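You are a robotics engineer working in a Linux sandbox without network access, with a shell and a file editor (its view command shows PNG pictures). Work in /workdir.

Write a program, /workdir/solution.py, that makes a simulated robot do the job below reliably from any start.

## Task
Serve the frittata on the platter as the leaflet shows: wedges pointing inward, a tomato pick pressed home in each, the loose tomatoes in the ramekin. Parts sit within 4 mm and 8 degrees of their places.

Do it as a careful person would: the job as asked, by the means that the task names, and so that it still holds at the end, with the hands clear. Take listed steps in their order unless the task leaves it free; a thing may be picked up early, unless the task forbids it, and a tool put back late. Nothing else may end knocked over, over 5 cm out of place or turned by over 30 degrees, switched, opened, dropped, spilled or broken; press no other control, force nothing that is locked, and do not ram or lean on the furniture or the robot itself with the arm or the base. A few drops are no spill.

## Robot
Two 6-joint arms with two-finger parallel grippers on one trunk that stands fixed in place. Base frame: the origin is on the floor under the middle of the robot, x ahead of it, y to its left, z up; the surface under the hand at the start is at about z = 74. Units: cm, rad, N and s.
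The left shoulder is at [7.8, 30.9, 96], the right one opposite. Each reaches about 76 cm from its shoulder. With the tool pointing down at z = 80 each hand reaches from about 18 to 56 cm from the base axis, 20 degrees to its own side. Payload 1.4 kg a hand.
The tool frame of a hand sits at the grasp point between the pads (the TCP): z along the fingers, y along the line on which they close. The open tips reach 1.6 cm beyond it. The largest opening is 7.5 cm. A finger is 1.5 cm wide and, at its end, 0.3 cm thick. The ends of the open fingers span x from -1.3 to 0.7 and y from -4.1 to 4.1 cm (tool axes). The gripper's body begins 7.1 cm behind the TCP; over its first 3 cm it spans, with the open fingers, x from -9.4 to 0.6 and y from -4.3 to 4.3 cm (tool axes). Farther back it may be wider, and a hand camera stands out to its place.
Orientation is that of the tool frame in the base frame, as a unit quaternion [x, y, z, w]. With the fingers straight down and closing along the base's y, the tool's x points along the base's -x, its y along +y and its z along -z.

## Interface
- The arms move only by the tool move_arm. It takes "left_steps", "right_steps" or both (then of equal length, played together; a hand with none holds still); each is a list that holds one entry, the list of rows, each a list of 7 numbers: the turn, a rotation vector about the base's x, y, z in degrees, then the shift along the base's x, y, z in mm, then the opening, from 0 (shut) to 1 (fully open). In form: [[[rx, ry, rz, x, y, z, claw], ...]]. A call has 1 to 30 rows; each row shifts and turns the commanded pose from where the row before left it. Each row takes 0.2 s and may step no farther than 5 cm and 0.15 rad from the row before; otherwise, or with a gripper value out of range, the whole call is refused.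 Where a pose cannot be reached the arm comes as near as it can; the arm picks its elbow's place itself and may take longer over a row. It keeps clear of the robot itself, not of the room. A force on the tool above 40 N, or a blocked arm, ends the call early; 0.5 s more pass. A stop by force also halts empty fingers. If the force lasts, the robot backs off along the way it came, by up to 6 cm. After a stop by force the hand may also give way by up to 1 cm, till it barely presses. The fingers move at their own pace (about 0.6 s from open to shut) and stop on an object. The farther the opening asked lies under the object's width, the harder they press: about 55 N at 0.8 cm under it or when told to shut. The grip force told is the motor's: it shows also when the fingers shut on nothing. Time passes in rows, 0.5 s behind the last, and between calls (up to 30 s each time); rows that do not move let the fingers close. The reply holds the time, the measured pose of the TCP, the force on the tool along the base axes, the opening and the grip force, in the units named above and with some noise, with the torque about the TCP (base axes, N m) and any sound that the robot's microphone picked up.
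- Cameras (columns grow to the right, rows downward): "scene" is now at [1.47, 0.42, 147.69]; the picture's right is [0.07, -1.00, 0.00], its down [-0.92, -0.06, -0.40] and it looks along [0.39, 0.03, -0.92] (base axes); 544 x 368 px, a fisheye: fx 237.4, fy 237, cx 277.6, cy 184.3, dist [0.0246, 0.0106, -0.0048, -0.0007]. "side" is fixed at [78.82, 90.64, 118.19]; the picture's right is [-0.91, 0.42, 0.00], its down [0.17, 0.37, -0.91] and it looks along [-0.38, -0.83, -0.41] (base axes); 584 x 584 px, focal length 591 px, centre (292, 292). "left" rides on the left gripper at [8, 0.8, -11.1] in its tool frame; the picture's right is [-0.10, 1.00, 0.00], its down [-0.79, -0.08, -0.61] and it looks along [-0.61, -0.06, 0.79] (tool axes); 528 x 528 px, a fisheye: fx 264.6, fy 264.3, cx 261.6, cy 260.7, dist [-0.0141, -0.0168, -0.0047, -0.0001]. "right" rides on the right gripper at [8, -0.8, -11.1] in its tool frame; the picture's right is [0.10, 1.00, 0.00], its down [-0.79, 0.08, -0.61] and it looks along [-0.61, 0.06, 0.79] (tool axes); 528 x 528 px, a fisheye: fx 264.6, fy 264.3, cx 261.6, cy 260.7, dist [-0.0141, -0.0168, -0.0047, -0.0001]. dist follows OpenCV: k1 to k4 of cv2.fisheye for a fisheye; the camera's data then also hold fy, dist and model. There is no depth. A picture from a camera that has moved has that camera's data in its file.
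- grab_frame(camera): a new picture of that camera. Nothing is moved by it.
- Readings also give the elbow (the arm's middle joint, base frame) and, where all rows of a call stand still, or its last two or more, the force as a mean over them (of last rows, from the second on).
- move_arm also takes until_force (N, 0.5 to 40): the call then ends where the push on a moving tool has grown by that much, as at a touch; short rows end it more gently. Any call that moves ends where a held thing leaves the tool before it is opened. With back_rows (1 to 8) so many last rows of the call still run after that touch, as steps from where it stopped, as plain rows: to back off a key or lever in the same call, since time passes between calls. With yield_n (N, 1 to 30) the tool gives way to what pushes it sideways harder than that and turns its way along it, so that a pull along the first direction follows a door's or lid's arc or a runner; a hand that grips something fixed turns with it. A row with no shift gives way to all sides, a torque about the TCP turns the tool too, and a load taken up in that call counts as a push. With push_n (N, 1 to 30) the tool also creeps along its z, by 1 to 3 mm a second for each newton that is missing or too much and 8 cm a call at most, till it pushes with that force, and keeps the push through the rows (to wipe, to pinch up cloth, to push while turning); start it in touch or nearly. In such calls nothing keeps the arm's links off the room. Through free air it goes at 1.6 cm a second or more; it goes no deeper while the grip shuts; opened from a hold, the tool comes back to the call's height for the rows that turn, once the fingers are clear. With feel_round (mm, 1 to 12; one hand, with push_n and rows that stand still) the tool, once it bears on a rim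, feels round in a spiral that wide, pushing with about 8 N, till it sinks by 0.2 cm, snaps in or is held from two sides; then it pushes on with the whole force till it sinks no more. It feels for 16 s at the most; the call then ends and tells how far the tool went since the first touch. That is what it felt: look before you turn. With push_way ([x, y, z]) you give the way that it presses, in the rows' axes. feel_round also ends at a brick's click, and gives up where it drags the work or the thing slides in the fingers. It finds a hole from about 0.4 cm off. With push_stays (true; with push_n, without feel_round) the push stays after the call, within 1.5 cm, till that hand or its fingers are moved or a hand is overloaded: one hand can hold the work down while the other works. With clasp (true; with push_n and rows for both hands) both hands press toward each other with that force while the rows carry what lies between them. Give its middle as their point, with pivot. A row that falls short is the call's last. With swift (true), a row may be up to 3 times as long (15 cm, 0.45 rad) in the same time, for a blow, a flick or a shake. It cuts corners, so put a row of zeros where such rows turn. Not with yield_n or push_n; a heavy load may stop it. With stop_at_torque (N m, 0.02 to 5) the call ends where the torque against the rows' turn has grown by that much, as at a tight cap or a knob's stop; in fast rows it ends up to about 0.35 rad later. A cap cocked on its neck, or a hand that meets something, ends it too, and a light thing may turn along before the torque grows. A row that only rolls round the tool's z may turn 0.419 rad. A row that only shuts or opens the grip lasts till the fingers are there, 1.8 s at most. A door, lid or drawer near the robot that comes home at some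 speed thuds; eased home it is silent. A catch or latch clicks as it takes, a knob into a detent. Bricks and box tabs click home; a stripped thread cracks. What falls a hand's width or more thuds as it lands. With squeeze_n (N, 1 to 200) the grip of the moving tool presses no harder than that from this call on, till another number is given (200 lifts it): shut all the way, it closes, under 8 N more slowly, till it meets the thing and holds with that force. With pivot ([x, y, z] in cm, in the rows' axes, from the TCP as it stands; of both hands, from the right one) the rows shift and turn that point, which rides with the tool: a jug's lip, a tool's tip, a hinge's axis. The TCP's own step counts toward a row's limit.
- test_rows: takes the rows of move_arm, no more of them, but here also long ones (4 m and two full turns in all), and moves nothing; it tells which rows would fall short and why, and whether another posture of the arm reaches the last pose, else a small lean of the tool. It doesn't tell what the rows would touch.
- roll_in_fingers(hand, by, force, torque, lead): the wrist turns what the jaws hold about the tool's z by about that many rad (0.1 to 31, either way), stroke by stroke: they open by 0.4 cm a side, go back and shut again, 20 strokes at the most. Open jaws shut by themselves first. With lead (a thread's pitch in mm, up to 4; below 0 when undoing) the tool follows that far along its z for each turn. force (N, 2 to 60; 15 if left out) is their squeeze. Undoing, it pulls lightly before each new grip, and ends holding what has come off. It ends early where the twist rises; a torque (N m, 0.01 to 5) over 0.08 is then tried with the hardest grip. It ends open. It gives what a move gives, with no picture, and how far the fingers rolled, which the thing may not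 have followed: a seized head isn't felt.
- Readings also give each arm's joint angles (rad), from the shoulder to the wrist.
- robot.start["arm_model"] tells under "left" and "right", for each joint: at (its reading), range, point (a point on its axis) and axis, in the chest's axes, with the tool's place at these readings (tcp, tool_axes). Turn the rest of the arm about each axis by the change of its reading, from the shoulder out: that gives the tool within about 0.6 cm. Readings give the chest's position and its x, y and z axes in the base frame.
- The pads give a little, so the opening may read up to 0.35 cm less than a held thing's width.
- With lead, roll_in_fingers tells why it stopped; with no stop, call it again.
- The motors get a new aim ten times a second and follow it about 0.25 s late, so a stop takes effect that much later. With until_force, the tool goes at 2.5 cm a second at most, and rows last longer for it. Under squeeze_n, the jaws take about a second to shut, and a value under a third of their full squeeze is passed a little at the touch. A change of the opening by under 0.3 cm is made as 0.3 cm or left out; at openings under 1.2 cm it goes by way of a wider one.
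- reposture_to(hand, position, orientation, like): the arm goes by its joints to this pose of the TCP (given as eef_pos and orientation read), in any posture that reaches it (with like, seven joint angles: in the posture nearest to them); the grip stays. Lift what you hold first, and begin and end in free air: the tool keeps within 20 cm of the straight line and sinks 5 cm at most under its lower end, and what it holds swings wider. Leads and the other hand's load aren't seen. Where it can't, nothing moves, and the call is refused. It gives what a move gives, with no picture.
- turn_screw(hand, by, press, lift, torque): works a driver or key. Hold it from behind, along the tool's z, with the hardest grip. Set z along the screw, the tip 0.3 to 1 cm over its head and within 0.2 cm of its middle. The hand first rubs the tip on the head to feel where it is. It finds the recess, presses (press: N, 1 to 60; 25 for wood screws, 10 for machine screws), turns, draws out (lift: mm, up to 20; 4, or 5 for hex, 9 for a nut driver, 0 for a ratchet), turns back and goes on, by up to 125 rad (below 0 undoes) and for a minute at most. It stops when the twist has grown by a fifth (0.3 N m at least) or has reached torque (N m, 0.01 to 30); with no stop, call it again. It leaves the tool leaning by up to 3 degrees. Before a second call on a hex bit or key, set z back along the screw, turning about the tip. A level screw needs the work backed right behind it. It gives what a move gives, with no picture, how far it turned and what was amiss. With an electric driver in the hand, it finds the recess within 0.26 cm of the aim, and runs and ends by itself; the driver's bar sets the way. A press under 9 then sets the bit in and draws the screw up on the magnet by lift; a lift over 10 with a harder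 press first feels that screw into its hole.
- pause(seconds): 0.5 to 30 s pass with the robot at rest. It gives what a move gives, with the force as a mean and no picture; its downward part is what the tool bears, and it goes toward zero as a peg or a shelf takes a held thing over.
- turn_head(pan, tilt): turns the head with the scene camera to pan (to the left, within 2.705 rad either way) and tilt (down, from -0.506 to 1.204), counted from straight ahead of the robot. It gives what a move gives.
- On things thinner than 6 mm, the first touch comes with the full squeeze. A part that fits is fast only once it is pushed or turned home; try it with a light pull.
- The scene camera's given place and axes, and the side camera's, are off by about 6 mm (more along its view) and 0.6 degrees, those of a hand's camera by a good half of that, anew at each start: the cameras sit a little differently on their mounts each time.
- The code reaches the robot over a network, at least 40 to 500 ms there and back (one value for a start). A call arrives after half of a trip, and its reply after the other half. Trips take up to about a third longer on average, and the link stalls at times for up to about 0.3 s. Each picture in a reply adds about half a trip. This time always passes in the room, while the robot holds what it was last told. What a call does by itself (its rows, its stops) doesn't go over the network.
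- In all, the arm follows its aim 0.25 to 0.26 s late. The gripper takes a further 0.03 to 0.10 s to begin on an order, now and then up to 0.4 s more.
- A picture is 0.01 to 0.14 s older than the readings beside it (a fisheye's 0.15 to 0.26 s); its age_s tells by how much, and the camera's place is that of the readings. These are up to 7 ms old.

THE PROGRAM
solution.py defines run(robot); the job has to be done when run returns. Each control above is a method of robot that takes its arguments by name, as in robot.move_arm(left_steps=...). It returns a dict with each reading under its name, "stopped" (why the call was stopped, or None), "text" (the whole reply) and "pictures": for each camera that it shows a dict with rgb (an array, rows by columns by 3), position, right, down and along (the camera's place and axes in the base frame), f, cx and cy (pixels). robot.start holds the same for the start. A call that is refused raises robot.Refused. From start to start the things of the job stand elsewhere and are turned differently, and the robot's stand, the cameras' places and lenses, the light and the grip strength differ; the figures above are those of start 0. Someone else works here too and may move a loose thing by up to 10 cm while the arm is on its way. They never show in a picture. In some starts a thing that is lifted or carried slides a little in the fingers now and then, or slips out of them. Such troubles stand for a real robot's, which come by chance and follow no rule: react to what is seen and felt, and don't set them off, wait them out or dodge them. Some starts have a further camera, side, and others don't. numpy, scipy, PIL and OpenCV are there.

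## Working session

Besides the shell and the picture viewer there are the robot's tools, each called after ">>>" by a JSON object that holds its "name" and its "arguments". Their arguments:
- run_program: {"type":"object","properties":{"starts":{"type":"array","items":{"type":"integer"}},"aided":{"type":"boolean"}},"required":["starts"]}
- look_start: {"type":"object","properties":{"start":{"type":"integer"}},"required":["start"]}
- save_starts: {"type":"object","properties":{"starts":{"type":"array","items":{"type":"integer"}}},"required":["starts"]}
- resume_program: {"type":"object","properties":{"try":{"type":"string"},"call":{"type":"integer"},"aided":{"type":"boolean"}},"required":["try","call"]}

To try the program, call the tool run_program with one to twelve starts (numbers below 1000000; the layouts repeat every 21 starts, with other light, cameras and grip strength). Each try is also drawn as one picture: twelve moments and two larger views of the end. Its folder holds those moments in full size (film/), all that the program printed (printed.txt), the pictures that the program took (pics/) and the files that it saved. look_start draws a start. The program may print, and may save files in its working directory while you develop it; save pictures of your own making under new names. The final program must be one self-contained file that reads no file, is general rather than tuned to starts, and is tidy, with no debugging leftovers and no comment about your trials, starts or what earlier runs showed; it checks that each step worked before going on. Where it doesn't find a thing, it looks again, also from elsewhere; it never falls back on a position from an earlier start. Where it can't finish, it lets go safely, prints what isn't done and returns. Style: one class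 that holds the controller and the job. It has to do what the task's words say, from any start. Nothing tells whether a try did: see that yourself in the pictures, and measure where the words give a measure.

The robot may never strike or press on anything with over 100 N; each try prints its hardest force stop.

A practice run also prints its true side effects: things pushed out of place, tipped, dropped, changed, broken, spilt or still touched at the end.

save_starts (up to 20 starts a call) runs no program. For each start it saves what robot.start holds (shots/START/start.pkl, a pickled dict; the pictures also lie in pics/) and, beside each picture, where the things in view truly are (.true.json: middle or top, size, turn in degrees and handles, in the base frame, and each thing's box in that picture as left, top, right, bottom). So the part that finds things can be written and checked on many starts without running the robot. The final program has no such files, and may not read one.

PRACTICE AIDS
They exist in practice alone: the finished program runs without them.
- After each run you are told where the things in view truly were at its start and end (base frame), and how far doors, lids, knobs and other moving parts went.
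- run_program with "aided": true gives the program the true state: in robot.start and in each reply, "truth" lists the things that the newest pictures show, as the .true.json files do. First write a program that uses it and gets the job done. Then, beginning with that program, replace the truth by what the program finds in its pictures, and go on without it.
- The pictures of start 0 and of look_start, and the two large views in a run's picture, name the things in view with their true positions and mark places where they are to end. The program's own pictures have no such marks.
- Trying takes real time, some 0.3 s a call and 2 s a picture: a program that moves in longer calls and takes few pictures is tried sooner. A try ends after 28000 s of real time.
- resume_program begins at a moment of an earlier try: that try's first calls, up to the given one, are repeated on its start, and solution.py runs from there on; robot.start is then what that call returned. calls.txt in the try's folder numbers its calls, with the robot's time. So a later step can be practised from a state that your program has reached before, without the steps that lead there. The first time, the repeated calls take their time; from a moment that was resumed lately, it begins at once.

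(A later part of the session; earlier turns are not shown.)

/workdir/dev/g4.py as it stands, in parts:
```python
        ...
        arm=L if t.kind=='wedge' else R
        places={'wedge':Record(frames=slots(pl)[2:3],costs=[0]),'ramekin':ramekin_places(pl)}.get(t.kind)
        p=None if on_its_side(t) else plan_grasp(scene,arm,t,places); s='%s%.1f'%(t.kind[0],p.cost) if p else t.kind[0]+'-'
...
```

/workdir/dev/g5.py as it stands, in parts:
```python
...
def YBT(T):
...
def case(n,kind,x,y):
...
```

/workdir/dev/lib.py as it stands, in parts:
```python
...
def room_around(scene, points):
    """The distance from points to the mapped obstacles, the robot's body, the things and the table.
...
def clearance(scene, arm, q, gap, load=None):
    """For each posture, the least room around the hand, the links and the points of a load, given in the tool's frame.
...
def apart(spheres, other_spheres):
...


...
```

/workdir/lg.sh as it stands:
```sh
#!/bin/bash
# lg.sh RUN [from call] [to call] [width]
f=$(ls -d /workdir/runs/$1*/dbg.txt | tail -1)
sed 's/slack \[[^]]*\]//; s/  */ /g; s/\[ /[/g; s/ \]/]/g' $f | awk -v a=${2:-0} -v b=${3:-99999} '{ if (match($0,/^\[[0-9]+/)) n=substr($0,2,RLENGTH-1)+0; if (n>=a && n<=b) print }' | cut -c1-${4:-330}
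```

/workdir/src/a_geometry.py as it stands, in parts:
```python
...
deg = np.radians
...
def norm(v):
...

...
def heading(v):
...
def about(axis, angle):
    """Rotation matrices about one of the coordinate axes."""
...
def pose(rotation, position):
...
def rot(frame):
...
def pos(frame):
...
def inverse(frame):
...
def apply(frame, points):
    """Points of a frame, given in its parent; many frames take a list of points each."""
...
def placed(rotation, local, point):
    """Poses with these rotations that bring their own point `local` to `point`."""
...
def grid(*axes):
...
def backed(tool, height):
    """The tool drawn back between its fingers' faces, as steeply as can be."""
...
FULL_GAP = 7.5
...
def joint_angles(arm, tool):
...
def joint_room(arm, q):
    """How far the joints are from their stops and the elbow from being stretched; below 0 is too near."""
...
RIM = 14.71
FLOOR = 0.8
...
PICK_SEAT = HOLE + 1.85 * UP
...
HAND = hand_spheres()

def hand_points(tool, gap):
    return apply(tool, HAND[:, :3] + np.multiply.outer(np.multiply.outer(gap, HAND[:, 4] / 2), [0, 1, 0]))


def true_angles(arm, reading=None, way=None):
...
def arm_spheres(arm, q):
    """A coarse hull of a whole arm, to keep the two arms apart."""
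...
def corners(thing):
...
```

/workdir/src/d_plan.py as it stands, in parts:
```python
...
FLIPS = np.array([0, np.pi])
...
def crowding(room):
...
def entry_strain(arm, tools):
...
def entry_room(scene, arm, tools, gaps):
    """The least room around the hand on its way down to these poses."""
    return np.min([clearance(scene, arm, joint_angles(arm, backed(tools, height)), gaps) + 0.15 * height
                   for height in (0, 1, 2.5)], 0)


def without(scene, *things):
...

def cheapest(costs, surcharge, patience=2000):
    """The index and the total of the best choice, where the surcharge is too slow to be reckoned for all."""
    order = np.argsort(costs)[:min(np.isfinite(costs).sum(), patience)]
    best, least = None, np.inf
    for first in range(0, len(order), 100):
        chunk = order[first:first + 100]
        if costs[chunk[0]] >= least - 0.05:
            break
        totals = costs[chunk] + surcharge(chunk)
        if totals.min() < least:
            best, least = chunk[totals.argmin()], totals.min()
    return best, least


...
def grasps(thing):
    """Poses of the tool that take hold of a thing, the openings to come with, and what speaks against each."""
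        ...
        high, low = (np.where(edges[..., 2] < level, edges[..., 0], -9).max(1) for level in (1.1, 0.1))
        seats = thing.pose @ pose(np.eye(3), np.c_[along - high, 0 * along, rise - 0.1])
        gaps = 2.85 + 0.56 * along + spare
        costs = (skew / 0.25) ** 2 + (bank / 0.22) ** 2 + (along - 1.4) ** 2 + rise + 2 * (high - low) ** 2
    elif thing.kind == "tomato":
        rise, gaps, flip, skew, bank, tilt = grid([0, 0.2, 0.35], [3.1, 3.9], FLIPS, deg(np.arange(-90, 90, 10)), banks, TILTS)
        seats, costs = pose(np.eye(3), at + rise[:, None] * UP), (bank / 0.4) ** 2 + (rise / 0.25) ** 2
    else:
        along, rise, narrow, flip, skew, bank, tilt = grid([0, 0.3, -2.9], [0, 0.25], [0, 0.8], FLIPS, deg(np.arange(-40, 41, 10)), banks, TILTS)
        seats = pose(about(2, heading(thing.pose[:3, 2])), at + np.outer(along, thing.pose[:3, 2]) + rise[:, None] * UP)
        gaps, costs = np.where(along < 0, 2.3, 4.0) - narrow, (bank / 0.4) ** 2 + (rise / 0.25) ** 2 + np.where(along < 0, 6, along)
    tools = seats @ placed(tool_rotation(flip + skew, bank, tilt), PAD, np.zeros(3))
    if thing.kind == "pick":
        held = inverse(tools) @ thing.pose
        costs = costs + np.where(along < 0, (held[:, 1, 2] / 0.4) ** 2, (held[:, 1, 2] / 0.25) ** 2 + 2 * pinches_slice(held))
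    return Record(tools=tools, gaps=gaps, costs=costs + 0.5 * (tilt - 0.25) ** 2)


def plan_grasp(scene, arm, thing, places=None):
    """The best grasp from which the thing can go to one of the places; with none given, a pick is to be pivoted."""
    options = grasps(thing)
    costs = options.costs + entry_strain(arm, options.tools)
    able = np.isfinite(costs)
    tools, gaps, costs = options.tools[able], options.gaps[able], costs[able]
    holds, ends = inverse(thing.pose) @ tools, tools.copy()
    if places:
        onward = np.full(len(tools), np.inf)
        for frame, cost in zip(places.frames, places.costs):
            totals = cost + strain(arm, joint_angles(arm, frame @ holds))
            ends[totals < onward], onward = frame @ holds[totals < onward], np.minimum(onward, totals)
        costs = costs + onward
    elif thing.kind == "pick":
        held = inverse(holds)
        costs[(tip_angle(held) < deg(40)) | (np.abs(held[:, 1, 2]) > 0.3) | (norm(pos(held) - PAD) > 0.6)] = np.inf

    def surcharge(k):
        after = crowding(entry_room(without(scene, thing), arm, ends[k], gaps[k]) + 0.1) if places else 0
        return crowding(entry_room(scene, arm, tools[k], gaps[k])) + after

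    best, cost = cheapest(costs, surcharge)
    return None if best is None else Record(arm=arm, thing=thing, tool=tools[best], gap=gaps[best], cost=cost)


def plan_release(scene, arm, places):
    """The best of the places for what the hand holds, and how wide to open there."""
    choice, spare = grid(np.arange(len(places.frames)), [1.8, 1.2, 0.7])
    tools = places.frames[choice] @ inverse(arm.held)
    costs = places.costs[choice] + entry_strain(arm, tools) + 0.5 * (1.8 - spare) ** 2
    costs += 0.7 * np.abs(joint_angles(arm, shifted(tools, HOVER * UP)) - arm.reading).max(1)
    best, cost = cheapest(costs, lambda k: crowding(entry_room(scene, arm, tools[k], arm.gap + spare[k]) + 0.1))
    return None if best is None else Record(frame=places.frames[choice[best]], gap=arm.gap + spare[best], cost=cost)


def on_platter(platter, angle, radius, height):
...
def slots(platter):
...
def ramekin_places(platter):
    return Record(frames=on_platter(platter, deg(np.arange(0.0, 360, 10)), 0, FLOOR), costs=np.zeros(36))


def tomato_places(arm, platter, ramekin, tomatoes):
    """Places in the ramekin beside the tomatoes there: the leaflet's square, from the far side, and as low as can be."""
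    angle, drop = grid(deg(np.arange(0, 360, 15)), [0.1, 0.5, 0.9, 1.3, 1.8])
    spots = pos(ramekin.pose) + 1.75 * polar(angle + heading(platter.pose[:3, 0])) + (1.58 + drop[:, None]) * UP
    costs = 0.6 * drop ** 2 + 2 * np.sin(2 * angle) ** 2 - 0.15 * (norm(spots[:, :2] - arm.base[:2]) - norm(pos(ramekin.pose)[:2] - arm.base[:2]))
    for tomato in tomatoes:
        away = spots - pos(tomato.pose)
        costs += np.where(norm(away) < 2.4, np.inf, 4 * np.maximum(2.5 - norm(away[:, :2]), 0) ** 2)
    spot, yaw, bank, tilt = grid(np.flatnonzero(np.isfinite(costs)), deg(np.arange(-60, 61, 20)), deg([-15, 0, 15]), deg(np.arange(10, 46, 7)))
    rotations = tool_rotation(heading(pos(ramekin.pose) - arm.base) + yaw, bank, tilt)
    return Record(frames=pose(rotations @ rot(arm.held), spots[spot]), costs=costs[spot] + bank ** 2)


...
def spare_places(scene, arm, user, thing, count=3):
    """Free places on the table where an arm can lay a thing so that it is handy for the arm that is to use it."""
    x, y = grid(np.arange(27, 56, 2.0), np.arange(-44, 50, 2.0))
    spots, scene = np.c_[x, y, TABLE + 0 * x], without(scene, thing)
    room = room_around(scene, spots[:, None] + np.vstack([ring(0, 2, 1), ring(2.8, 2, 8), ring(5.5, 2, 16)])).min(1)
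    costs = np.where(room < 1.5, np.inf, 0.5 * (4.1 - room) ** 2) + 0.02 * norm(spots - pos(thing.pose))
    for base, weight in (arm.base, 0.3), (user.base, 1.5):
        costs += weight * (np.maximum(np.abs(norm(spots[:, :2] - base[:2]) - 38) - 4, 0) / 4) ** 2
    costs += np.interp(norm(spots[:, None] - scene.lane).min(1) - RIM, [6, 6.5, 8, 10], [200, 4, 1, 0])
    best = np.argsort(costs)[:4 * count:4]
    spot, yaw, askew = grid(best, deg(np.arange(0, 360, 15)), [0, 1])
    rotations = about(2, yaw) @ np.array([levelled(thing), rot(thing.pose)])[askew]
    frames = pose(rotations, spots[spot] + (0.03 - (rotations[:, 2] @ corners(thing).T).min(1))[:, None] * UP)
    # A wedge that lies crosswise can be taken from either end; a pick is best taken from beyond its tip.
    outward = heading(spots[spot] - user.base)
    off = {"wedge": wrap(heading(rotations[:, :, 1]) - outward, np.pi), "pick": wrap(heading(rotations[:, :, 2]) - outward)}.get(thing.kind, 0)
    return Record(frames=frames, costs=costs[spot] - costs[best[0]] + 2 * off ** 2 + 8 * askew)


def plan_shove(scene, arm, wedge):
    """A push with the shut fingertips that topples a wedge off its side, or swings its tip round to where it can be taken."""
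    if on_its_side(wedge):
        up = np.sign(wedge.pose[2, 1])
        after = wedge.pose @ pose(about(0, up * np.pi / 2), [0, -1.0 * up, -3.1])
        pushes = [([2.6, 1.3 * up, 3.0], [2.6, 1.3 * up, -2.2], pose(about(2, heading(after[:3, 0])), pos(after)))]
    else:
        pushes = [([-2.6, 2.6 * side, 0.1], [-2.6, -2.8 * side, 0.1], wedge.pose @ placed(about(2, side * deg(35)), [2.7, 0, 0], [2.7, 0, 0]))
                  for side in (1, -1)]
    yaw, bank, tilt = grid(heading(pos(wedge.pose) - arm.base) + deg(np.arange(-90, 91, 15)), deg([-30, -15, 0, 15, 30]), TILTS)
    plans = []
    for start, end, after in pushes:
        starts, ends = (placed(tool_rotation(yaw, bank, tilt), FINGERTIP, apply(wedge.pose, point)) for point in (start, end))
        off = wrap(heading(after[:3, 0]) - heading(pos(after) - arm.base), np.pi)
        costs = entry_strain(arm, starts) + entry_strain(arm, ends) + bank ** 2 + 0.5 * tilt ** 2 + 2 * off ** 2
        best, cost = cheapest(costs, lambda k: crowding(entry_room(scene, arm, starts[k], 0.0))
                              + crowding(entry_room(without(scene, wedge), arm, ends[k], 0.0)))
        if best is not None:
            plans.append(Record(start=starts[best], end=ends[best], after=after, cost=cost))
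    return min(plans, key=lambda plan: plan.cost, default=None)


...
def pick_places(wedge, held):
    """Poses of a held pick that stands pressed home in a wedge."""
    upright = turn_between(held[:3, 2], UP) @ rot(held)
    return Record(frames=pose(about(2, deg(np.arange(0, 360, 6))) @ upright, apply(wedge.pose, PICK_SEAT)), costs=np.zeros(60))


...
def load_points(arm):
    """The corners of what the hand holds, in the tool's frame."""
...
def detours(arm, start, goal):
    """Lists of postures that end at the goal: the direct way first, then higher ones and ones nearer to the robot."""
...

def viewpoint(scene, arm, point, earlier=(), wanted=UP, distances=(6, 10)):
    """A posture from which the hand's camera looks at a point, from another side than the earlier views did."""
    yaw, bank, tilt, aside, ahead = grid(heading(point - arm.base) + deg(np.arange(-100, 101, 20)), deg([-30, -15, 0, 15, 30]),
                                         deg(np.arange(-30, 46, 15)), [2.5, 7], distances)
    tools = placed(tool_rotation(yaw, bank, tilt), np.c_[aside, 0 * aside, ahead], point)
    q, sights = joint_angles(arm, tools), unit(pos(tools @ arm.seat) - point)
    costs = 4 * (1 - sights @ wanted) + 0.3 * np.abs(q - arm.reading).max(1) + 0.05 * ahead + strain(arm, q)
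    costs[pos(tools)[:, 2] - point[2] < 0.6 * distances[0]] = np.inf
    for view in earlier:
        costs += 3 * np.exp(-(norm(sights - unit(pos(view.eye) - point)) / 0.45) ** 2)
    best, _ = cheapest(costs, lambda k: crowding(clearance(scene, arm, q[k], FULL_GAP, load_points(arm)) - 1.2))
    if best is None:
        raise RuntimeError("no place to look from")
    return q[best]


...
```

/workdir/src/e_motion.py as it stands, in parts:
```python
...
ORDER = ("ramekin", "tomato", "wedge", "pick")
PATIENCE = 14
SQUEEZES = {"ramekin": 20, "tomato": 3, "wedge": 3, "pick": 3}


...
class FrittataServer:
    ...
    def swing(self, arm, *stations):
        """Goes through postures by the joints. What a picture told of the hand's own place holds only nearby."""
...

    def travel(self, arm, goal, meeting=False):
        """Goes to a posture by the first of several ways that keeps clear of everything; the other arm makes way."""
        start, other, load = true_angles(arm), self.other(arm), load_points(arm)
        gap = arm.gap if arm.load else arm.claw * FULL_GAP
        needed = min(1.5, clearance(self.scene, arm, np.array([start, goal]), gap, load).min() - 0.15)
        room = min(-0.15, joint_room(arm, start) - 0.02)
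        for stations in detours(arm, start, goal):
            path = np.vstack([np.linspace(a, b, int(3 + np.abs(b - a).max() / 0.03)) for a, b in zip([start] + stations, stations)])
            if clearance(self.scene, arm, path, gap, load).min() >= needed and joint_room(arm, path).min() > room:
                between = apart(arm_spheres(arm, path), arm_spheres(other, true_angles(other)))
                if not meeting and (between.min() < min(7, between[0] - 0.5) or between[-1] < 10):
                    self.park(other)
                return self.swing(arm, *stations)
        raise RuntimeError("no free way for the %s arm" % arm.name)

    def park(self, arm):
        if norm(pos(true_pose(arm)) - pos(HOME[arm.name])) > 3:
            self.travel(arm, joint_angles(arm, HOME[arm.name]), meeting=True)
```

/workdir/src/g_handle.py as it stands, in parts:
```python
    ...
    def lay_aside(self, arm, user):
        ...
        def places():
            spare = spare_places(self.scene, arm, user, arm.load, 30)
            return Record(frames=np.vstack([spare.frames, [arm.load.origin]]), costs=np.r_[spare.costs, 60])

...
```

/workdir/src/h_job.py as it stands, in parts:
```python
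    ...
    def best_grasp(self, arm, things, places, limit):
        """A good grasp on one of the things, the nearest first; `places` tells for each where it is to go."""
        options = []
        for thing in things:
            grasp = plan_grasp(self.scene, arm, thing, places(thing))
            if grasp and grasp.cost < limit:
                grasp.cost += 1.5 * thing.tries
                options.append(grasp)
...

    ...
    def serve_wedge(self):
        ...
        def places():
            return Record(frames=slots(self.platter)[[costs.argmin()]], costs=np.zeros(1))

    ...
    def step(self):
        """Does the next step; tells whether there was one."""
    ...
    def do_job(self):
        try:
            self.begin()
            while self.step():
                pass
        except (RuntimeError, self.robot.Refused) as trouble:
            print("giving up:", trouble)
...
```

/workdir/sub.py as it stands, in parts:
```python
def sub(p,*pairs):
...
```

View /workdir/v/a.png

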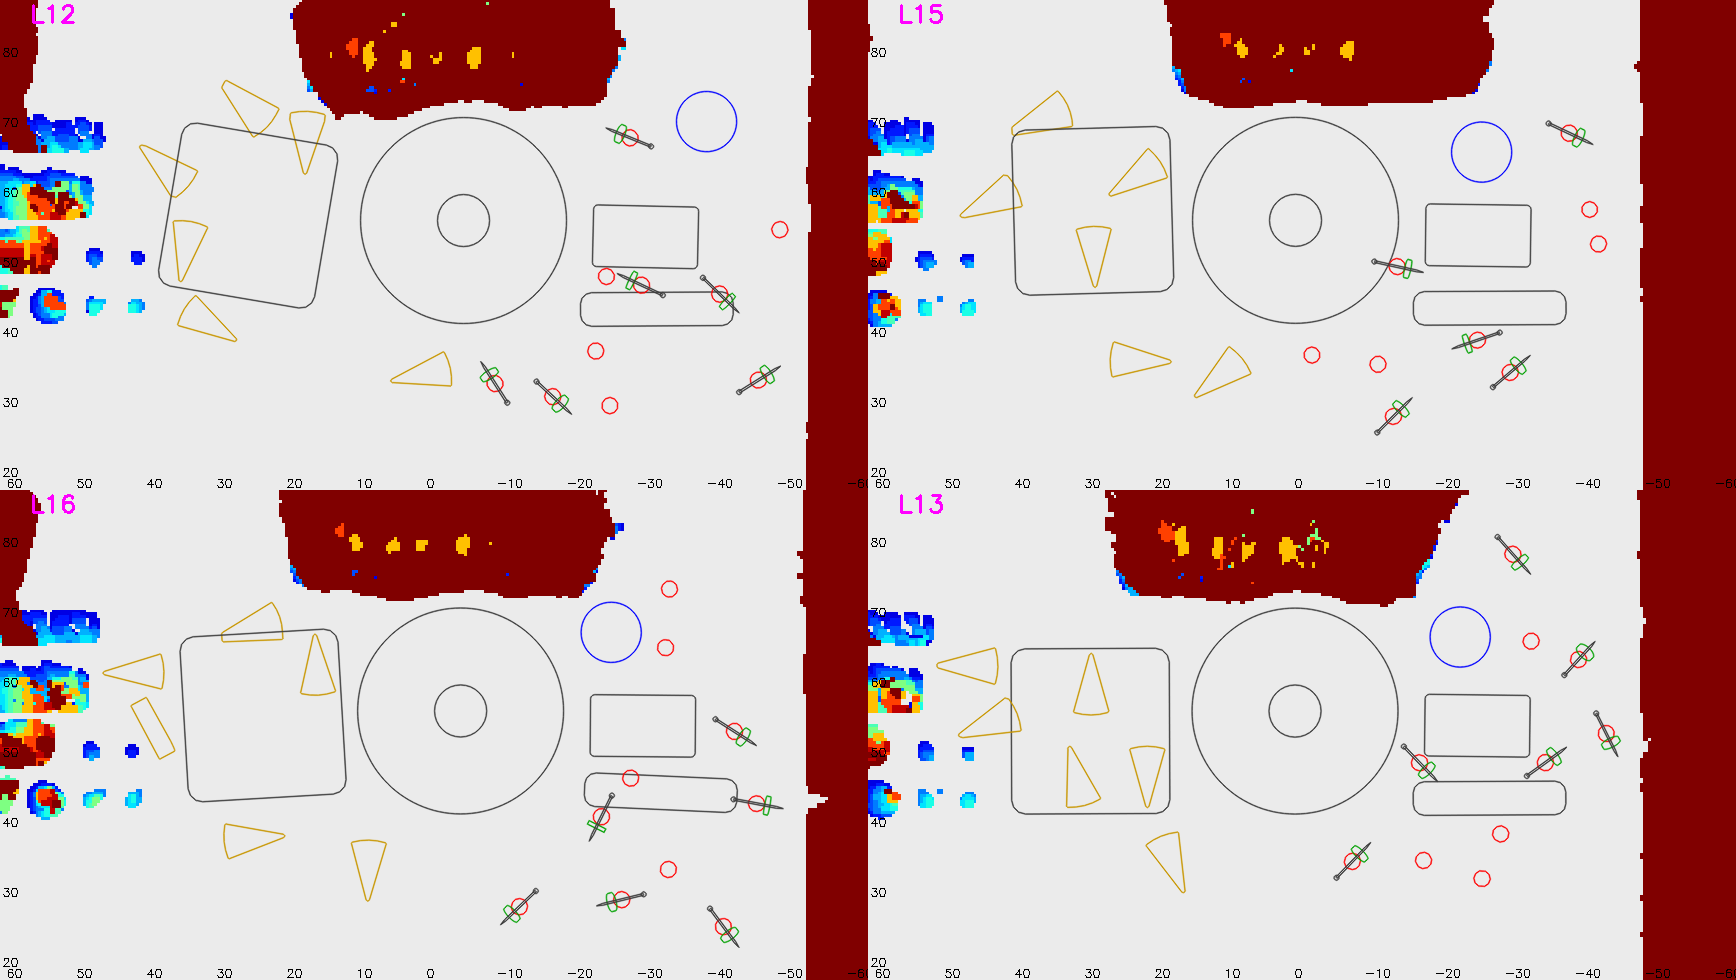

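```bash
cd /workdir && cat > /tmp/e3.py <<'EOF'
import sys; sys.path.insert(0,'/workdir')
from sub import sub
sub('src/d_plan.py',
'''    """The least room around the hand on its way down to these poses."""
    return np.min([clearance(scene, arm, joint_angles(arm, backed(tools, height)), gaps) + 0.15 * height
                   for height in (0, 1, 2.5)], 0)
''','''    """The least room around the hand on its way down to these poses; the fingertips alone rule out most of them."""
    gaps = gaps + np.zeros(len(tools))
    room = room_around(scene, hand_points(tools, gaps, HAND[HAND[:, 2] > 0])).min(-1)
    for height in 0, 1, 2.5:
        k = room > -0.1
        room[k] = np.minimum(room[k], clearance(scene, arm, joint_angles(arm, backed(tools[k], height)), gaps[k]) + 0.15 * height)
    return room
''',
'''def cheapest(costs, surcharge, patience=2000):''','''def cheapest(costs, surcharge):''',
'''[:min(np.isfinite(costs).sum(), patience)]''','''[:np.isfinite(costs).sum()]''',
'''    for first in range(0, len(order), 100):
        chunk = order[first:first + 100]
''','''    for first in range(0, len(order), 200):
        chunk = order[first:first + 200]
''',
'''[0, 0.25], [0, 0.8], FLIPS''','''[0, 0.25], [-0.8, 0, 0.8], FLIPS''',
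'''+ np.where(along < 0, 6, along)
''','''+ np.where(along < 0, 6, along) + (narrow < 0)
''',
'''def plan_grasp(scene, arm, thing, places=None):
    """The best grasp from which the thing can go to one of the places; with none given, a pick is to be pivoted."""
    options = grasps(thing)
    costs = options.costs + entry_strain(arm, options.tools)
    able = np.isfinite(costs)
''','''def plan_grasp(scene, arm, thing, places=None, limit=np.inf):
    """The best grasp from which the thing can go to one of the places; with none given, a pick is to be pivoted."""
    options = grasps(thing)
    costs = options.costs + entry_strain(arm, options.tools)
    able = costs < limit
''',
'''        after = crowding(entry_room(without(scene, thing), arm, ends[k], gaps[k]) + 0.1) if places else 0
        return crowding(entry_room(scene, arm, tools[k], gaps[k])) + after

    best, cost = cheapest(costs, surcharge)
    return None if best is None else Record(''','''        extra = crowding(entry_room(scene, arm, tools[k], gaps[k]))
        if places and places.firm:
            free = np.isfinite(extra)
            extra[free] += crowding(entry_room(without(scene, thing), arm, ends[k[free]], gaps[k[free]]) + 0.1)
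        return extra

    best, cost = cheapest(np.where(costs < limit, costs, np.inf), surcharge)
    return None if cost >= limit else Record(''',
'''def plan_release(''','''def choice(frames, costs=0.0, firm=True):
    """Places to which a thing may go; if they are not firm, there are more of their kind."""
    return Record(frames=frames, costs=costs + np.zeros(len(frames)), firm=firm)


def plan_release(''',
'''    choice, spare = grid(np.arange(len(places.frames)), [1.8, 1.2, 0.7])
    tools = places.frames[choice] @ inverse(arm.held)
    costs = places.costs[choice] +''','''    place, spare = grid(np.arange(len(places.frames)), [1.8, 1.2, 0.7])
    tools = places.frames[place] @ inverse(arm.held)
    costs = places.costs[place] +''',
'''places.frames[choice[best]]''','''places.frames[place[best]]''',
'''Record(frames=on_platter(platter, deg(np.arange(0.0, 360, 10)), 0, FLOOR), costs=np.zeros(36))''','''choice(on_platter(platter, deg(np.arange(0.0, 360, 10)), 0, FLOOR))''',
'''Record(frames=pose(rotations @ rot(arm.held), spots[spot]), costs=costs[spot] + bank ** 2)''','''choice(pose(rotations @ rot(arm.held), spots[spot]), costs[spot] + bank ** 2)''',
'''Record(frames=frames, costs=costs[spot] - costs[best[0]] + 2 * off ** 2 + 8 * askew)''','''choice(frames, costs[spot] - costs[best[0]] + 2 * off ** 2 + 8 * askew, firm=False)''',
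'''Record(frames=pose(about(2, deg(np.arange(0, 360, 6))) @ upright, apply(wedge.pose, PICK_SEAT)), costs=np.zeros(60))''','''choice(pose(about(2, deg(np.arange(0, 360, 6))) @ upright, apply(wedge.pose, PICK_SEAT)))''',
'''    costs += np.interp(norm(spots[:, None] - scene.lane).min(1) - RIM, [6, 6.5, 8, 10], [200, 4, 1, 0])
''','''    costs += np.interp(norm(spots[:, None] - scene.lane).min(1) - RIM - norm(corners(thing)).max(), [1.6, 2, 3.5, 5.5], [200, 4, 1, 0])
''',
'''        pushes = [([2.6, 1.3 * up, 3.0], [2.6, 1.3 * up, -2.2], pose(about(2, heading(after[:3, 0])), pos(after)))]
    else:
        pushes = [([-2.6, 2.6 * side, 0.1], [-2.6, -2.8 * side, 0.1], wedge.pose @ placed(about(2, side * deg(35)), [2.7, 0, 0], [2.7, 0, 0]))
                  for side in (1, -1)]
''','''        pushes = [(*apply(wedge.pose, [[2.6, 1.3 * up, 3.0], [2.6, 1.3 * up, -2.2]]), pose(about(2, heading(after[:3, 0])), pos(after)))]
    else:
        level = placed(about(2, heading(wedge.pose[:3, 0])), [-2.6, 0, 0], apply(wedge.pose, [-2.6, 0, 0]))
        pushes = [(*apply(level, [[-2.6, 2.6 * side, rise], [-2.6, -sweep * side, rise]]),
                   level @ placed(about(2, side * np.arctan((sweep + 1) / 5.3)), [2.7, 0, 0], [2.7, 0, 0]))
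                  for side, sweep, rise in itertools.product((1, -1), (1.5, 3), (0, 0.6))]
''',
'''FINGERTIP, apply(wedge.pose, point)) for point in (start, end))''','''FINGERTIP, point) for point in (start, end))''',
'''+ 0.5 * tilt ** 2 + 2 * off ** 2
''','''+ 0.5 * tilt ** 2 + 2 * off ** 2
        costs += 0.3 * (norm(pos(after) - arm.base) - norm(pos(wedge.pose) - arm.base))
''',
'''def viewpoint(''','''def postures(start, stations):
    return np.vstack([np.linspace(a, b, int(3 + np.abs(b - a).max() / 0.03)) for a, b in zip([start, *stations], stations)])


def plan_way(scene, arm, start, goal, gap):
    """Postures that lead to the goal clear of everything: the first of the usual ways that does, or the best one bent at random."""
    load, random = load_points(arm), np.random.default_rng()
    needed = min(1.5, clearance(scene, arm, np.array([start, goal]), gap, load).min() - 0.15)
    room = min(-0.15, joint_room(arm, np.array([start, goal])).min() - 0.02)

    def lack(stations):
        path = postures(start, stations)
        return np.maximum(needed - clearance(scene, arm, path, gap, load), 0) + 10 * np.maximum(room - joint_room(arm, path), 0)

    ways = []
    for stations in detours(arm, start, goal):
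        ways.append((lack(stations).sum(), stations))
        if ways[-1][0] == 0:
            return stations
    least, best = min((way for way in ways if len(way[1]) == 4), key=lambda way: way[0])
    for _ in range(400):
        bend = random.normal(0, random.choice([0.05, 0.15]), (4, 6)) * random.integers(0, 2, (4, 1)) * [[1], [1], [1], [0]]
        least, best = min((least, best), (lack(best + bend).sum(), best + bend), key=lambda way: way[0])
        if least == 0:
            break
    if lack(best).max() > max(needed - 0.7, 0.1):
        raise RuntimeError("no free way for the %s arm" % arm.name)
    return best


def viewpoint(''')
sub('src/a_geometry.py','''def hand_points(tool, gap):
    return apply(tool, HAND[:, :3] + np.multiply.outer(np.multiply.outer(gap, HAND[:, 4] / 2), [0, 1, 0]))
''','''def hand_points(tool, gap, spheres=HAND):
    return apply(tool, spheres[:, :3] + np.multiply.outer(np.multiply.outer(gap, spheres[:, 4] / 2), [0, 1, 0]))
''')
s=open('/workdir/src/e_motion.py').read()
i=s.index('    def travel('); j=s.index('    def park(')
s=s[:i]+'''    def travel(self, arm, goal, meeting=False):
        """Goes to a posture by a way that keeps clear of everything; the other arm makes way."""
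        start, other = true_angles(arm), self.other(arm)
        stations = plan_way(self.scene, arm, start, goal, arm.gap if arm.load else arm.claw * FULL_GAP)
        between = apart(arm_spheres(arm, postures(start, stations)), arm_spheres(other, true_angles(other)))
        if not meeting and (between.min() < min(7, between[0] - 0.5) or between[-1] < 10):
            self.park(other)
        self.swing(arm, *stations)

'''+s[j:]
open('/workdir/src/e_motion.py','w').write(s)
sub('src/g_handle.py','''Record(frames=np.vstack([spare.frames, [arm.load.origin]]), costs=np.r_[spare.costs, 60])''','''choice(np.vstack([spare.frames, [arm.load.origin]]), np.r_[spare.costs, 60])''')
sub('src/h_job.py','''places(thing))
            if grasp and grasp.cost < limit:
''','''places(thing), limit)
            if grasp:
''','''Record(frames=slots(self.platter)[[costs.argmin()]], costs=np.zeros(1))''','''choice(slots(self.platter)[[costs.argmin()]])''',
'''            while self.step():
                pass
''','''            for _ in range(MOST_STEPS):
                if not self.step():
                    break
''')
sub('src/e_motion.py','PATIENCE = 14\n','PATIENCE = 14\nMOST_STEPS = 120\n')
sub('dev/g4.py',"Record(frames=slots(pl)[2:3],costs=[0])","choice(slots(pl)[2:3])")
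EOF
python /tmp/e3.py && ./mk.sh dev && cd dev && export OMP_NUM_THREADS=1 OPENBLAS_NUM_THREADS=1 && (python sym.py 7 9 10 1 > /tmp/g4a.txt 2>&1 & python sym.py 11 12 14 17 > /tmp/g4b.txt 2>&1; wait; cat /tmp/g4a.txt /tmp/g4b.txt)
```

```text
2308 solution.py
7 steps 23 asides 3 rows 4091 25s {'SHOVE [69. 35. 76.] 2.5': 1, 'SEEK wedge [71. 36. 75.]': 1, 'PRINT the frittata is served': 1}
9 steps 29 asides 10 rows 5076 61s {'TAKE r pick [ 60. -31.  75.] gap 2.3 cost 8.1': 1, 'PRINT the frittata is served': 1}
10 steps 25 asides 6 rows 4371 25s {'TAKE r ramekin [ 81. -27.  74.] gap 2.6 cost 7.5': 1, 'TAKE r pick [ 52. -16.  75.] gap 1.5 cost 9.6': 1, 'PRINT the frittata is served': 1}
1 steps 23 asides 4 rows 4209 25s {'TAKE l wedge [68. 21. 76.] gap 4.6 cost 8.7': 1, 'PRINT the frittata is served': 1}
11 steps 24 asides 4 rows 4122 30s {'SHOVE [69. 45. 75.] 1.9': 1, 'SEEK wedge [71. 45. 75.]': 1, 'TAKE l wedge [71. 45. 75.] gap 5.9 cost 6.3': 1, 'TAKE r pick [ 49. -19.  75.] gap 1.5 cost 6.7': 1, 'PRINT the frittata is served': 1}
12 steps 24 asides 4 rows 4378 27s {'SHOVE [73. 27. 75.] 1.6': 1, 'SEEK wedge [74. 26. 75.]': 1, 'TAKE l wedge [74. 26. 75.] gap 6.4 cost 6.9': 1, 'PRINT the frittata is served': 1}
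14 steps 38 asides 5 rows 4121 30s {'SHOVE [33. 48. 75.] 0.2': 1, 'SEEK wedge [31. 51. 74.]': 1, 'TAKE l wedge [31. 51. 74.] gap 5.9 cost 6.3': 1, 'TAKE l wedge [69. 14. 76.] gap 6.4 cost 10.5': 1, 'PRINT trying again: no pick can be reached': 14, 'PRINT not in place: pick (1 of 6)': 1}
17 steps 25 asides 6 rows 4360 30s {'LIMIT left -0.11 rise': 1, 'LIMIT left -0.11 travel': 1, 'PRINT the frittata is served': 1}
```

```bash
cd /workdir/dev && python - <<'EOF'
from g5 import *
arm,sc,t=case(14,'pick',78,-35); print(t.pose, arm.base)
o=grasps(t); cost=o.costs+entry_strain(arm,o.tools); k=np.flatnonzero(np.isfinite(cost)); room=entry_room(sc,arm,o.tools[k],o.gaps[k]); r2=entry_room(without(sc,t),arm,o.tools[k],o.gaps[k])
for j in np.argsort(-room)[:60:5]:
    T=o.tools[k[j]]; P=hand_points(T,o.gaps[k[j]]); r=room_around(sc,P)-HAND[:,3]
    print(YBT(T),o.gaps[k[j]],'%.1f'%cost[k[j]],room[j].round(2),r2[j].round(2),pos(inverse(T)@t.pose),HAND[r.argmin()],joint_angles(arm,T))
print(np.unique([YBT(T)[2] for T in o.tools[k]],return_counts=True))
EOF
```

```text
[[ -0.39  -0.5   -0.78  78.13]
 [ -0.87  -0.08   0.49 -35.36]
 [ -0.31   0.86  -0.4   75.17]
 [  0.     0.     0.     1.  ]] [  6. -30.  96.]
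[-22.  24.  54.] 3.2 4.2 0.01 0.01 [ 0.23 -0.1   1.13] [ 0.55 -0.3   1.6   0.   -1.  ] [-0.11  1.49  0.32  0.33  0.01 -0.5 ]
[ 8. -8. 58.] 3.2 11.8 -0.1 -0.44 [ 0.07 -0.16  1.26] [  8.9   0.8 -12.    1.7   0. ] [-0.09  1.47  0.36  0.3   0.12  0.24]
[ 8. -8. 62.] 3.2 9.6 -0.12 -2.7 [0.05 0.   1.  ] [  8.9   0.8 -12.    1.7   0. ] [-0.09  1.44  0.49  0.13  0.14  0.23]
[  8. -16.  62.] 3.2 11.7 -0.14 -2.7 [ 0.1  -0.13  1.27] [  8.9   0.8 -12.    1.7   0. ] [-0.06  1.4   0.58  0.06  0.05  0.34]
[-32.  24.  62.] 3.2 3.3 -0.17 -0.17 [ 0.03 -0.05  1.3 ] [  8.9  -0.8 -12.    1.7   0. ] [-0.04  1.4   0.62  0.02 -0.28 -0.6 ]
[  8. -16.  62.] 3.2 10.5 -0.17 -2.7 [0.05 0.   1.  ] [  8.9   0.8 -12.    1.7   0. ] [-0.07  1.42  0.55  0.07  0.05  0.34]
[-32.  16.  62.] 4.8 3.8 -0.18 -0.18 [ 0.03 -0.04  1.3 ] [  8.9  -0.8 -12.    1.7   0. ] [-0.02  1.43  0.5   0.14 -0.35 -0.5 ]
[-32.  32.  62.] 3.0999999999999996 12.1 -0.18 -0.18 [ 2.36 -0.75 -0.78] [  8.9  -0.8 -12.    1.7   0. ] [-0.09  1.52  0.35  0.12 -0.18 -0.7 ]
[-42.  24.  58.] 3.2 5.0 -0.2 -0.2 [ 0.02 -0.01  1.3 ] [  8.9  -0.8 -12.    1.7   0. ] [-0.01  1.46  0.43  0.24 -0.41 -0.73]
[ 8. -8. 58.] 4.0 12.1 -0.2 -0.2 [0.26 0.03 1.13] [  8.9   0.8 -12.    1.7   0. ] [-0.09  1.49  0.31  0.33  0.12  0.24]
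[-12.   8.  58.] 3.2 4.5 -0.2 -0.2 [ 0.26 -0.03  1.13] [  8.9  -0.8 -12.    1.7   0. ] [-0.08  1.49  0.32  0.32 -0.04 -0.19]
[-12.  16.  58.] 4.8 4.7 -0.22 -0.22 [-0.   -0.13  1.27] [  8.9  -0.8 -12.    1.7   0. ] [-0.1   1.45  0.42  0.23  0.06 -0.29]
(array([50., 54., 58., 62.]), array([ 33,  96, 273, 417]))
```

```bash
cd /workdir && for r in 030_start8 031_start18 033_start18 033_start5 029 032; do ./lg.sh $r 2>/dev/null | grep -A8 "TAKE" | grep "TAKE\|fingers 0.0" | cut -c1-140 | paste - - | sed 's/\[[0-9]* [0-9]*s\]//g; s/np.float64//g' | grep -v tomato; done 2>/dev/null | head -60
```

```text
 TAKE right pick [31.44 -5.25 75.21] gap 4.0 cost 1.7 ybt [-15. 0. -15.] at [-0. 0. 0.]	 fingers 0.0 [(2.24, 7.1)]
 TAKE right ramekin [64.99 -22.29 73.95] gap 2.6 cost 0.0 ybt [45. -15. 23.] at [-2.69 2.69 2.19]	 fingers 0.0 [(0.4, 21.7)]
 TAKE right ramekin [42.76 1.99 74.75] gap 2.6 cost 1.5 ybt [45. -15. 15.] at [-1.99 3.23 2.21]	 fingers 0.0 [(0.4, 21.8)]
 TAKE left wedge [36.51 25.85 75.32] gap 5.9 cost 0.5 ybt [7. 0. 38.] at [0.77 0. -0.1]	 fingers 0.0 [(3.68, 6.6)]
 TAKE left wedge [49.35 30.65 76.56] gap 5.9 cost 0.5 ybt [9. 0. 38.] at [0.84 0. 0.3]	 fingers 0.0 [(3.64, 4.0)]
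 TAKE left wedge [64.17 26.24 76.47] gap 5.9 cost 0.5 ybt [-44. -0. 42.] at [0.89 -0. 0.3]	 fingers 0.0 [(3.64, 5.7)]
 TAKE left wedge [48.14 38.54 76.53] gap 5.9 cost 0.8 ybt [9. 0. 30.] at [0.71 -0. 0.3]	 fingers 0.0 [(3.6, 6.7)]
 TAKE left wedge [66.29 37.38 76.48] gap 5.9 cost 2.4 ybt [27. 0. 38.] at [-0.06 -0. 0.3]	 fingers 0.0 [(3.52, 5.0)]
 TAKE left wedge [62. 45.91 75.82] gap 5.9 cost 4.9 ybt [-3. -15. 32.] at [0.06 -0. 0.3]	 fingers 0.0 [(3.48, 4.8)]
 TAKE right pick [35.8 -0.71 75.19] gap 4.0 cost 6.0 ybt [156. 8. 15.] at [-0.22 -0.1 -0.07]	 fingers 0.0 [(2.28, 3.7)]
 TAKE left pick [35.8 -0.72 75.19] gap 4.0 cost 1.6 ybt [-14. 0. 22.] at [-0. -0. 0.]	 fingers 0.0 [(2.26, 4.3)]
 TAKE right ramekin [68.88 -23.06 73.94] gap 2.6 cost 0.0 ybt [-45. 15. 30.] at [-2.7 -2.68 2.2]	 fingers 0.0 [(0.4, 19.8)]
 TAKE left wedge [35.11 18.95 75.29] gap 5.0 cost 1.0 ybt [11. -0. 23.] at [0.36 0. -0.1]	 fingers 0.0 [(3.64, 2.6)]
 TAKE left wedge [48.88 -3.31 76.07] gap 5.9 cost 2.0 ybt [-35. 0. 38.] at [0.84 -0. 0.3]	 fingers 0.0 [(3.76, 2.6)]
 TAKE left wedge [49.62 -3.31 76.06] gap 5.9 cost 3.5 ybt [-35. 0. 38.] at [0.84 0. 0.3]	 fingers 0.0 [(3.68, 6.3)]
 TAKE left wedge [49.61 -3.24 76.06] gap 5.9 cost 5.0 ybt [-32. 0. 38.] at [0.84 0. 0.3]	 fingers 0.0 [(3.8, 2.1)]
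 TAKE left wedge [42.96 29.2 76.5] gap 5.9 cost 0.5 ybt [-42. 0. 38.] at [0.84 0. 0.3]	 fingers 0.0 [(3.62, 7.4)]
 TAKE left wedge [55.27 31.2 76.54] gap 5.9 cost 0.8 ybt [90. 0. 30.] at [0.71 -0. 0.3]	 fingers 0.0 [(3.66, 7.5)]
 TAKE left wedge [45.41 40.86 76.52] gap 5.0 cost 0.3 ybt [80. -0. 0.] at [0.74 0. -0.1]	 fingers 0.0 [(3.42, 7.0)]
 TAKE left wedge [60.7 22.31 76.48] gap 5.9 cost 1.0 ybt [-1. 0. 22.] at [0.37 0. 0.3]	 fingers 0.0 [(3.52, 4.7)]
 TAKE left wedge [42.09 10.64 76.11] gap 5.0 cost 1.7 ybt [-93. -0. -0.] at [0.74 -0. -0.1]	 fingers 0.0 [(3.42, 7.5)]
 TAKE left wedge [60.88 46.04 75.28] gap 5.9 cost 1.2 ybt [27. -0. 30.] at [-0.05 -0. -0.1]	 fingers 0.0 [(3.3, 4.5)]
 TAKE right pick [55.02 -38.08 75.17] gap 4.0 cost 0.1 ybt [-98. 0. 7.] at [0. -0. 0.]	 fingers 0.0 [(2.24, 5.6)]
 TAKE right pick [64.71 -35.3 75.19] gap 4.0 cost 1.1 ybt [-124. 8. -15.] at [-0. 0. -0.]	 fingers 0.0 [(2.34, 1.3)]
 TAKE right pick [48.12 -43.26 75.18] gap 4.0 cost 0.3 ybt [14. -8. 0.] at [0. -0. 0.]	 fingers 0.0 [(2.24, 5.6)]
 TAKE left wedge [49.51 -3.13 76.05] gap 5.9 cost 6.5 ybt [-33. 0. 38.] at [0.84 0. 0.3]	 fingers 0.0 [(3.68, 7.4)]
 TAKE right pick [27.01 24.25 75.19] gap 4.0 cost 1.9 ybt [76. 0. 30.] at [-0. 0. 0.3]	 fingers 0.0 [(2.24, 5.7)]
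 TAKE right pick [47.79 -30.44 75.18] gap 3.2 cost 3.0 ybt [-120. -8. -30.] at [-0. -0. 0.3]	 fingers 0.0 [(2.24, 4.8)]
 TAKE right pick [27.18 -27.28 75.22] gap 4.0 cost 5.1 ybt [-7. -8. -23.] at [-0. -0. -0.]	 fingers 0.0 [(2.46, 6.2)]
 TAKE right pick [35.25 -40.44 75.19] gap 4.0 cost 0.4 ybt [-77. 0. 23.] at [0. -0. 0.3]	 fingers 0.0 [(2.24, 6.2)]
 TAKE right pick [35.62 2.33 75.2] gap 4.0 cost 1.9 ybt [141. 0. -30.] at [-0. -0. 0.]	 fingers 0.0 [(2.23, 6.9)]
 TAKE left pick [53.01 -13.84 76.39] gap 4.0 cost 11.1 ybt [-91. 8. 46.] at [-0. -0. -0.]	 fingers 0.0 [(2.26, 3.2)]
 TAKE left pick [34.78 -16.55 75.17] gap 4.0 cost 3.9 ybt [-130. 8. 15.] at [-0.2 0.14 0.24]	 fingers 0.0 [(2.27, 3.8)]
 TAKE right pick [31.44 -5.25 75.21] gap 4.0 cost 1.7 ybt [-15. 0. -15.] at [-0. 0. 0.]	 fingers 0.0 [(2.24, 7.1)]
 TAKE right ramekin [65.02 -22.43 73.92] gap 2.6 cost 0.0 ybt [-30. 15. 22.] at [-1.91 -3.29 2.19]	 fingers 0.0 [(0.4, 22.3)]
 TAKE left wedge [36.52 25.81 75.28] gap 5.9 cost 0.5 ybt [8. 0. 38.] at [0.77 0. -0.1]	 fingers 0.0 [(3.76, 2.4)]
 TAKE left wedge [56.39 -2.92 76.08] gap 5.9 cost 2.1 ybt [-41. -0. 38.] at [0.84 0. 0.3]	 fingers 0.0 [(3.76, 6.5)]
 TAKE left wedge [55.98 -3.87 76.47] gap 5.9 cost 3.5 ybt [-24. -0. 38.] at [0.77 -0. -0.1]	 fingers 0.0 [(3.32, 3.3)]
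 TAKE left wedge [58.88 -5.82 76.5] gap 5.5 cost 6.0 ybt [-30. 0. 42.] at [0.09 -0. 0.3]	 fingers 0.0 [(3.72, 4.5)]
 TAKE left wedge [56.77 -3.89 75.98] gap 5.9 cost 0.7 ybt [-27. 1. 38.] at [0.84 0. 0.3]	 fingers 0.0 [(4.08, 2.7)]
 TAKE left wedge [56.47 -3.33 76.07] gap 5.9 cost 2.1 ybt [-28. 0. 38.] at [0.84 0. 0.3]	 fingers 0.0 [(4.0, 1.8)]
 TAKE left wedge [55.41 -4.04 76.47] gap 5.9 cost 3.5 ybt [-30. -0. 38.] at [0.77 0. -0.1]	 fingers 0.0 [(3.2, 3.8)]
 TAKE left wedge [59.83 -5.64 75.74] gap 4.6 cost 9.1 ybt [-24. -3. 41.] at [-0.04 0. 0.3]	 fingers 0.0 [(3.68, 4.2)]
 TAKE left wedge [56.32 -3.74 76.5] gap 5.9 cost 6.5 ybt [-31. 0. 38.] at [0.77 -0. -0.1]	 TAKE left wedge [55.6 -2.58 76.49] gap 5.9 cost 8.0 ybt [-40. -0. 38.] at [0.77 0. -0.1]
 TAKE left wedge [54.48 -2.41 76.49] gap 5.9 cost 9.5 ybt [-33. 0. 38.] at [0.77 0. -0.1]	 TAKE left wedge [56.13 -3.54 77.47] gap 5.5 cost 4.2 ybt [-31. -1. 33.] at [0.09 0. 0.3]
 fingers 0.0 [(3.28, 6.2)]	 TAKE left wedge [49.36 30.65 76.56] gap 5.9 cost 0.5 ybt [9. -0. 38.] at [0.84 -0. 0.3]
 fingers 0.0 [(3.68, 5.4)]	 TAKE left wedge [64.28 26.2 76.49] gap 5.9 cost 0.5 ybt [-44. -0. 42.] at [0.89 -0. 0.3]
 fingers 0.0 [(3.76, 1.7)]	 TAKE left wedge [48.18 38.53 76.5] gap 5.9 cost 0.7 ybt [9. 0. 38.] at [0.84 -0. 0.3]
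 fingers 0.0 [(3.76, 2.3)]	 TAKE left wedge [56.6 5.43 76.07] gap 5.9 cost 2.4 ybt [30. 0. 38.] at [0.84 0. 0.3]
 fingers 0.0 [(4.0, 6.5)]	 TAKE left wedge [56.36 5.83 76.07] gap 5.9 cost 3.7 ybt [25. 0. 38.] at [0.84 0. 0.3]
 fingers 0.0 [(3.96, 2.9)]	 TAKE left wedge [56.13 4.56 76.46] gap 5.9 cost 5.7 ybt [24. -0. 38.] at [0.77 0. -0.1]
 fingers 0.0 [(3.68, 3.2)]	
 TAKE right pick [35.8 -0.71 75.19] gap 4.0 cost 6.0 ybt [156. 8. 15.] at [-0.22 -0.1 -0.07]	 fingers 0.0 [(2.28, 3.3)]
 TAKE right pick [31.19 -6.04 75.19] gap 4.0 cost 4.6 ybt [49. -8. 15.] at [0. -0. -0.]	 fingers 0.0 [(2.32, 2.6)]
 TAKE right ramekin [68.87 -23.06 73.94] gap 2.6 cost 0.0 ybt [-45. 15. 30.] at [-2.7 -2.68 2.2]	 fingers 0.0 [(0.4, 19.2)]
 TAKE left wedge [35.12 18.95 75.29] gap 5.0 cost 1.0 ybt [11. -0. 30.] at [0.71 0. 0.3]	 fingers 0.0 [(3.62, 6.5)]
 TAKE left wedge [42.96 29.2 76.5] gap 5.9 cost 0.5 ybt [-42. 0. 38.] at [0.84 -0. 0.3]	 fingers 0.0 [(3.62, 5.5)]
 TAKE right pick [55.01 -38.09 75.18] gap 4.0 cost 0.1 ybt [-99. 0. 7.] at [0. -0. 0.]	 fingers 0.0 [(2.24, 6.4)]
 TAKE right pick [64.7 -35.31 75.19] gap 4.0 cost 1.1 ybt [-124. 8. -15.] at [-0. -0. 0.]	 fingers 0.0 [(2.36, 1.5)]
```

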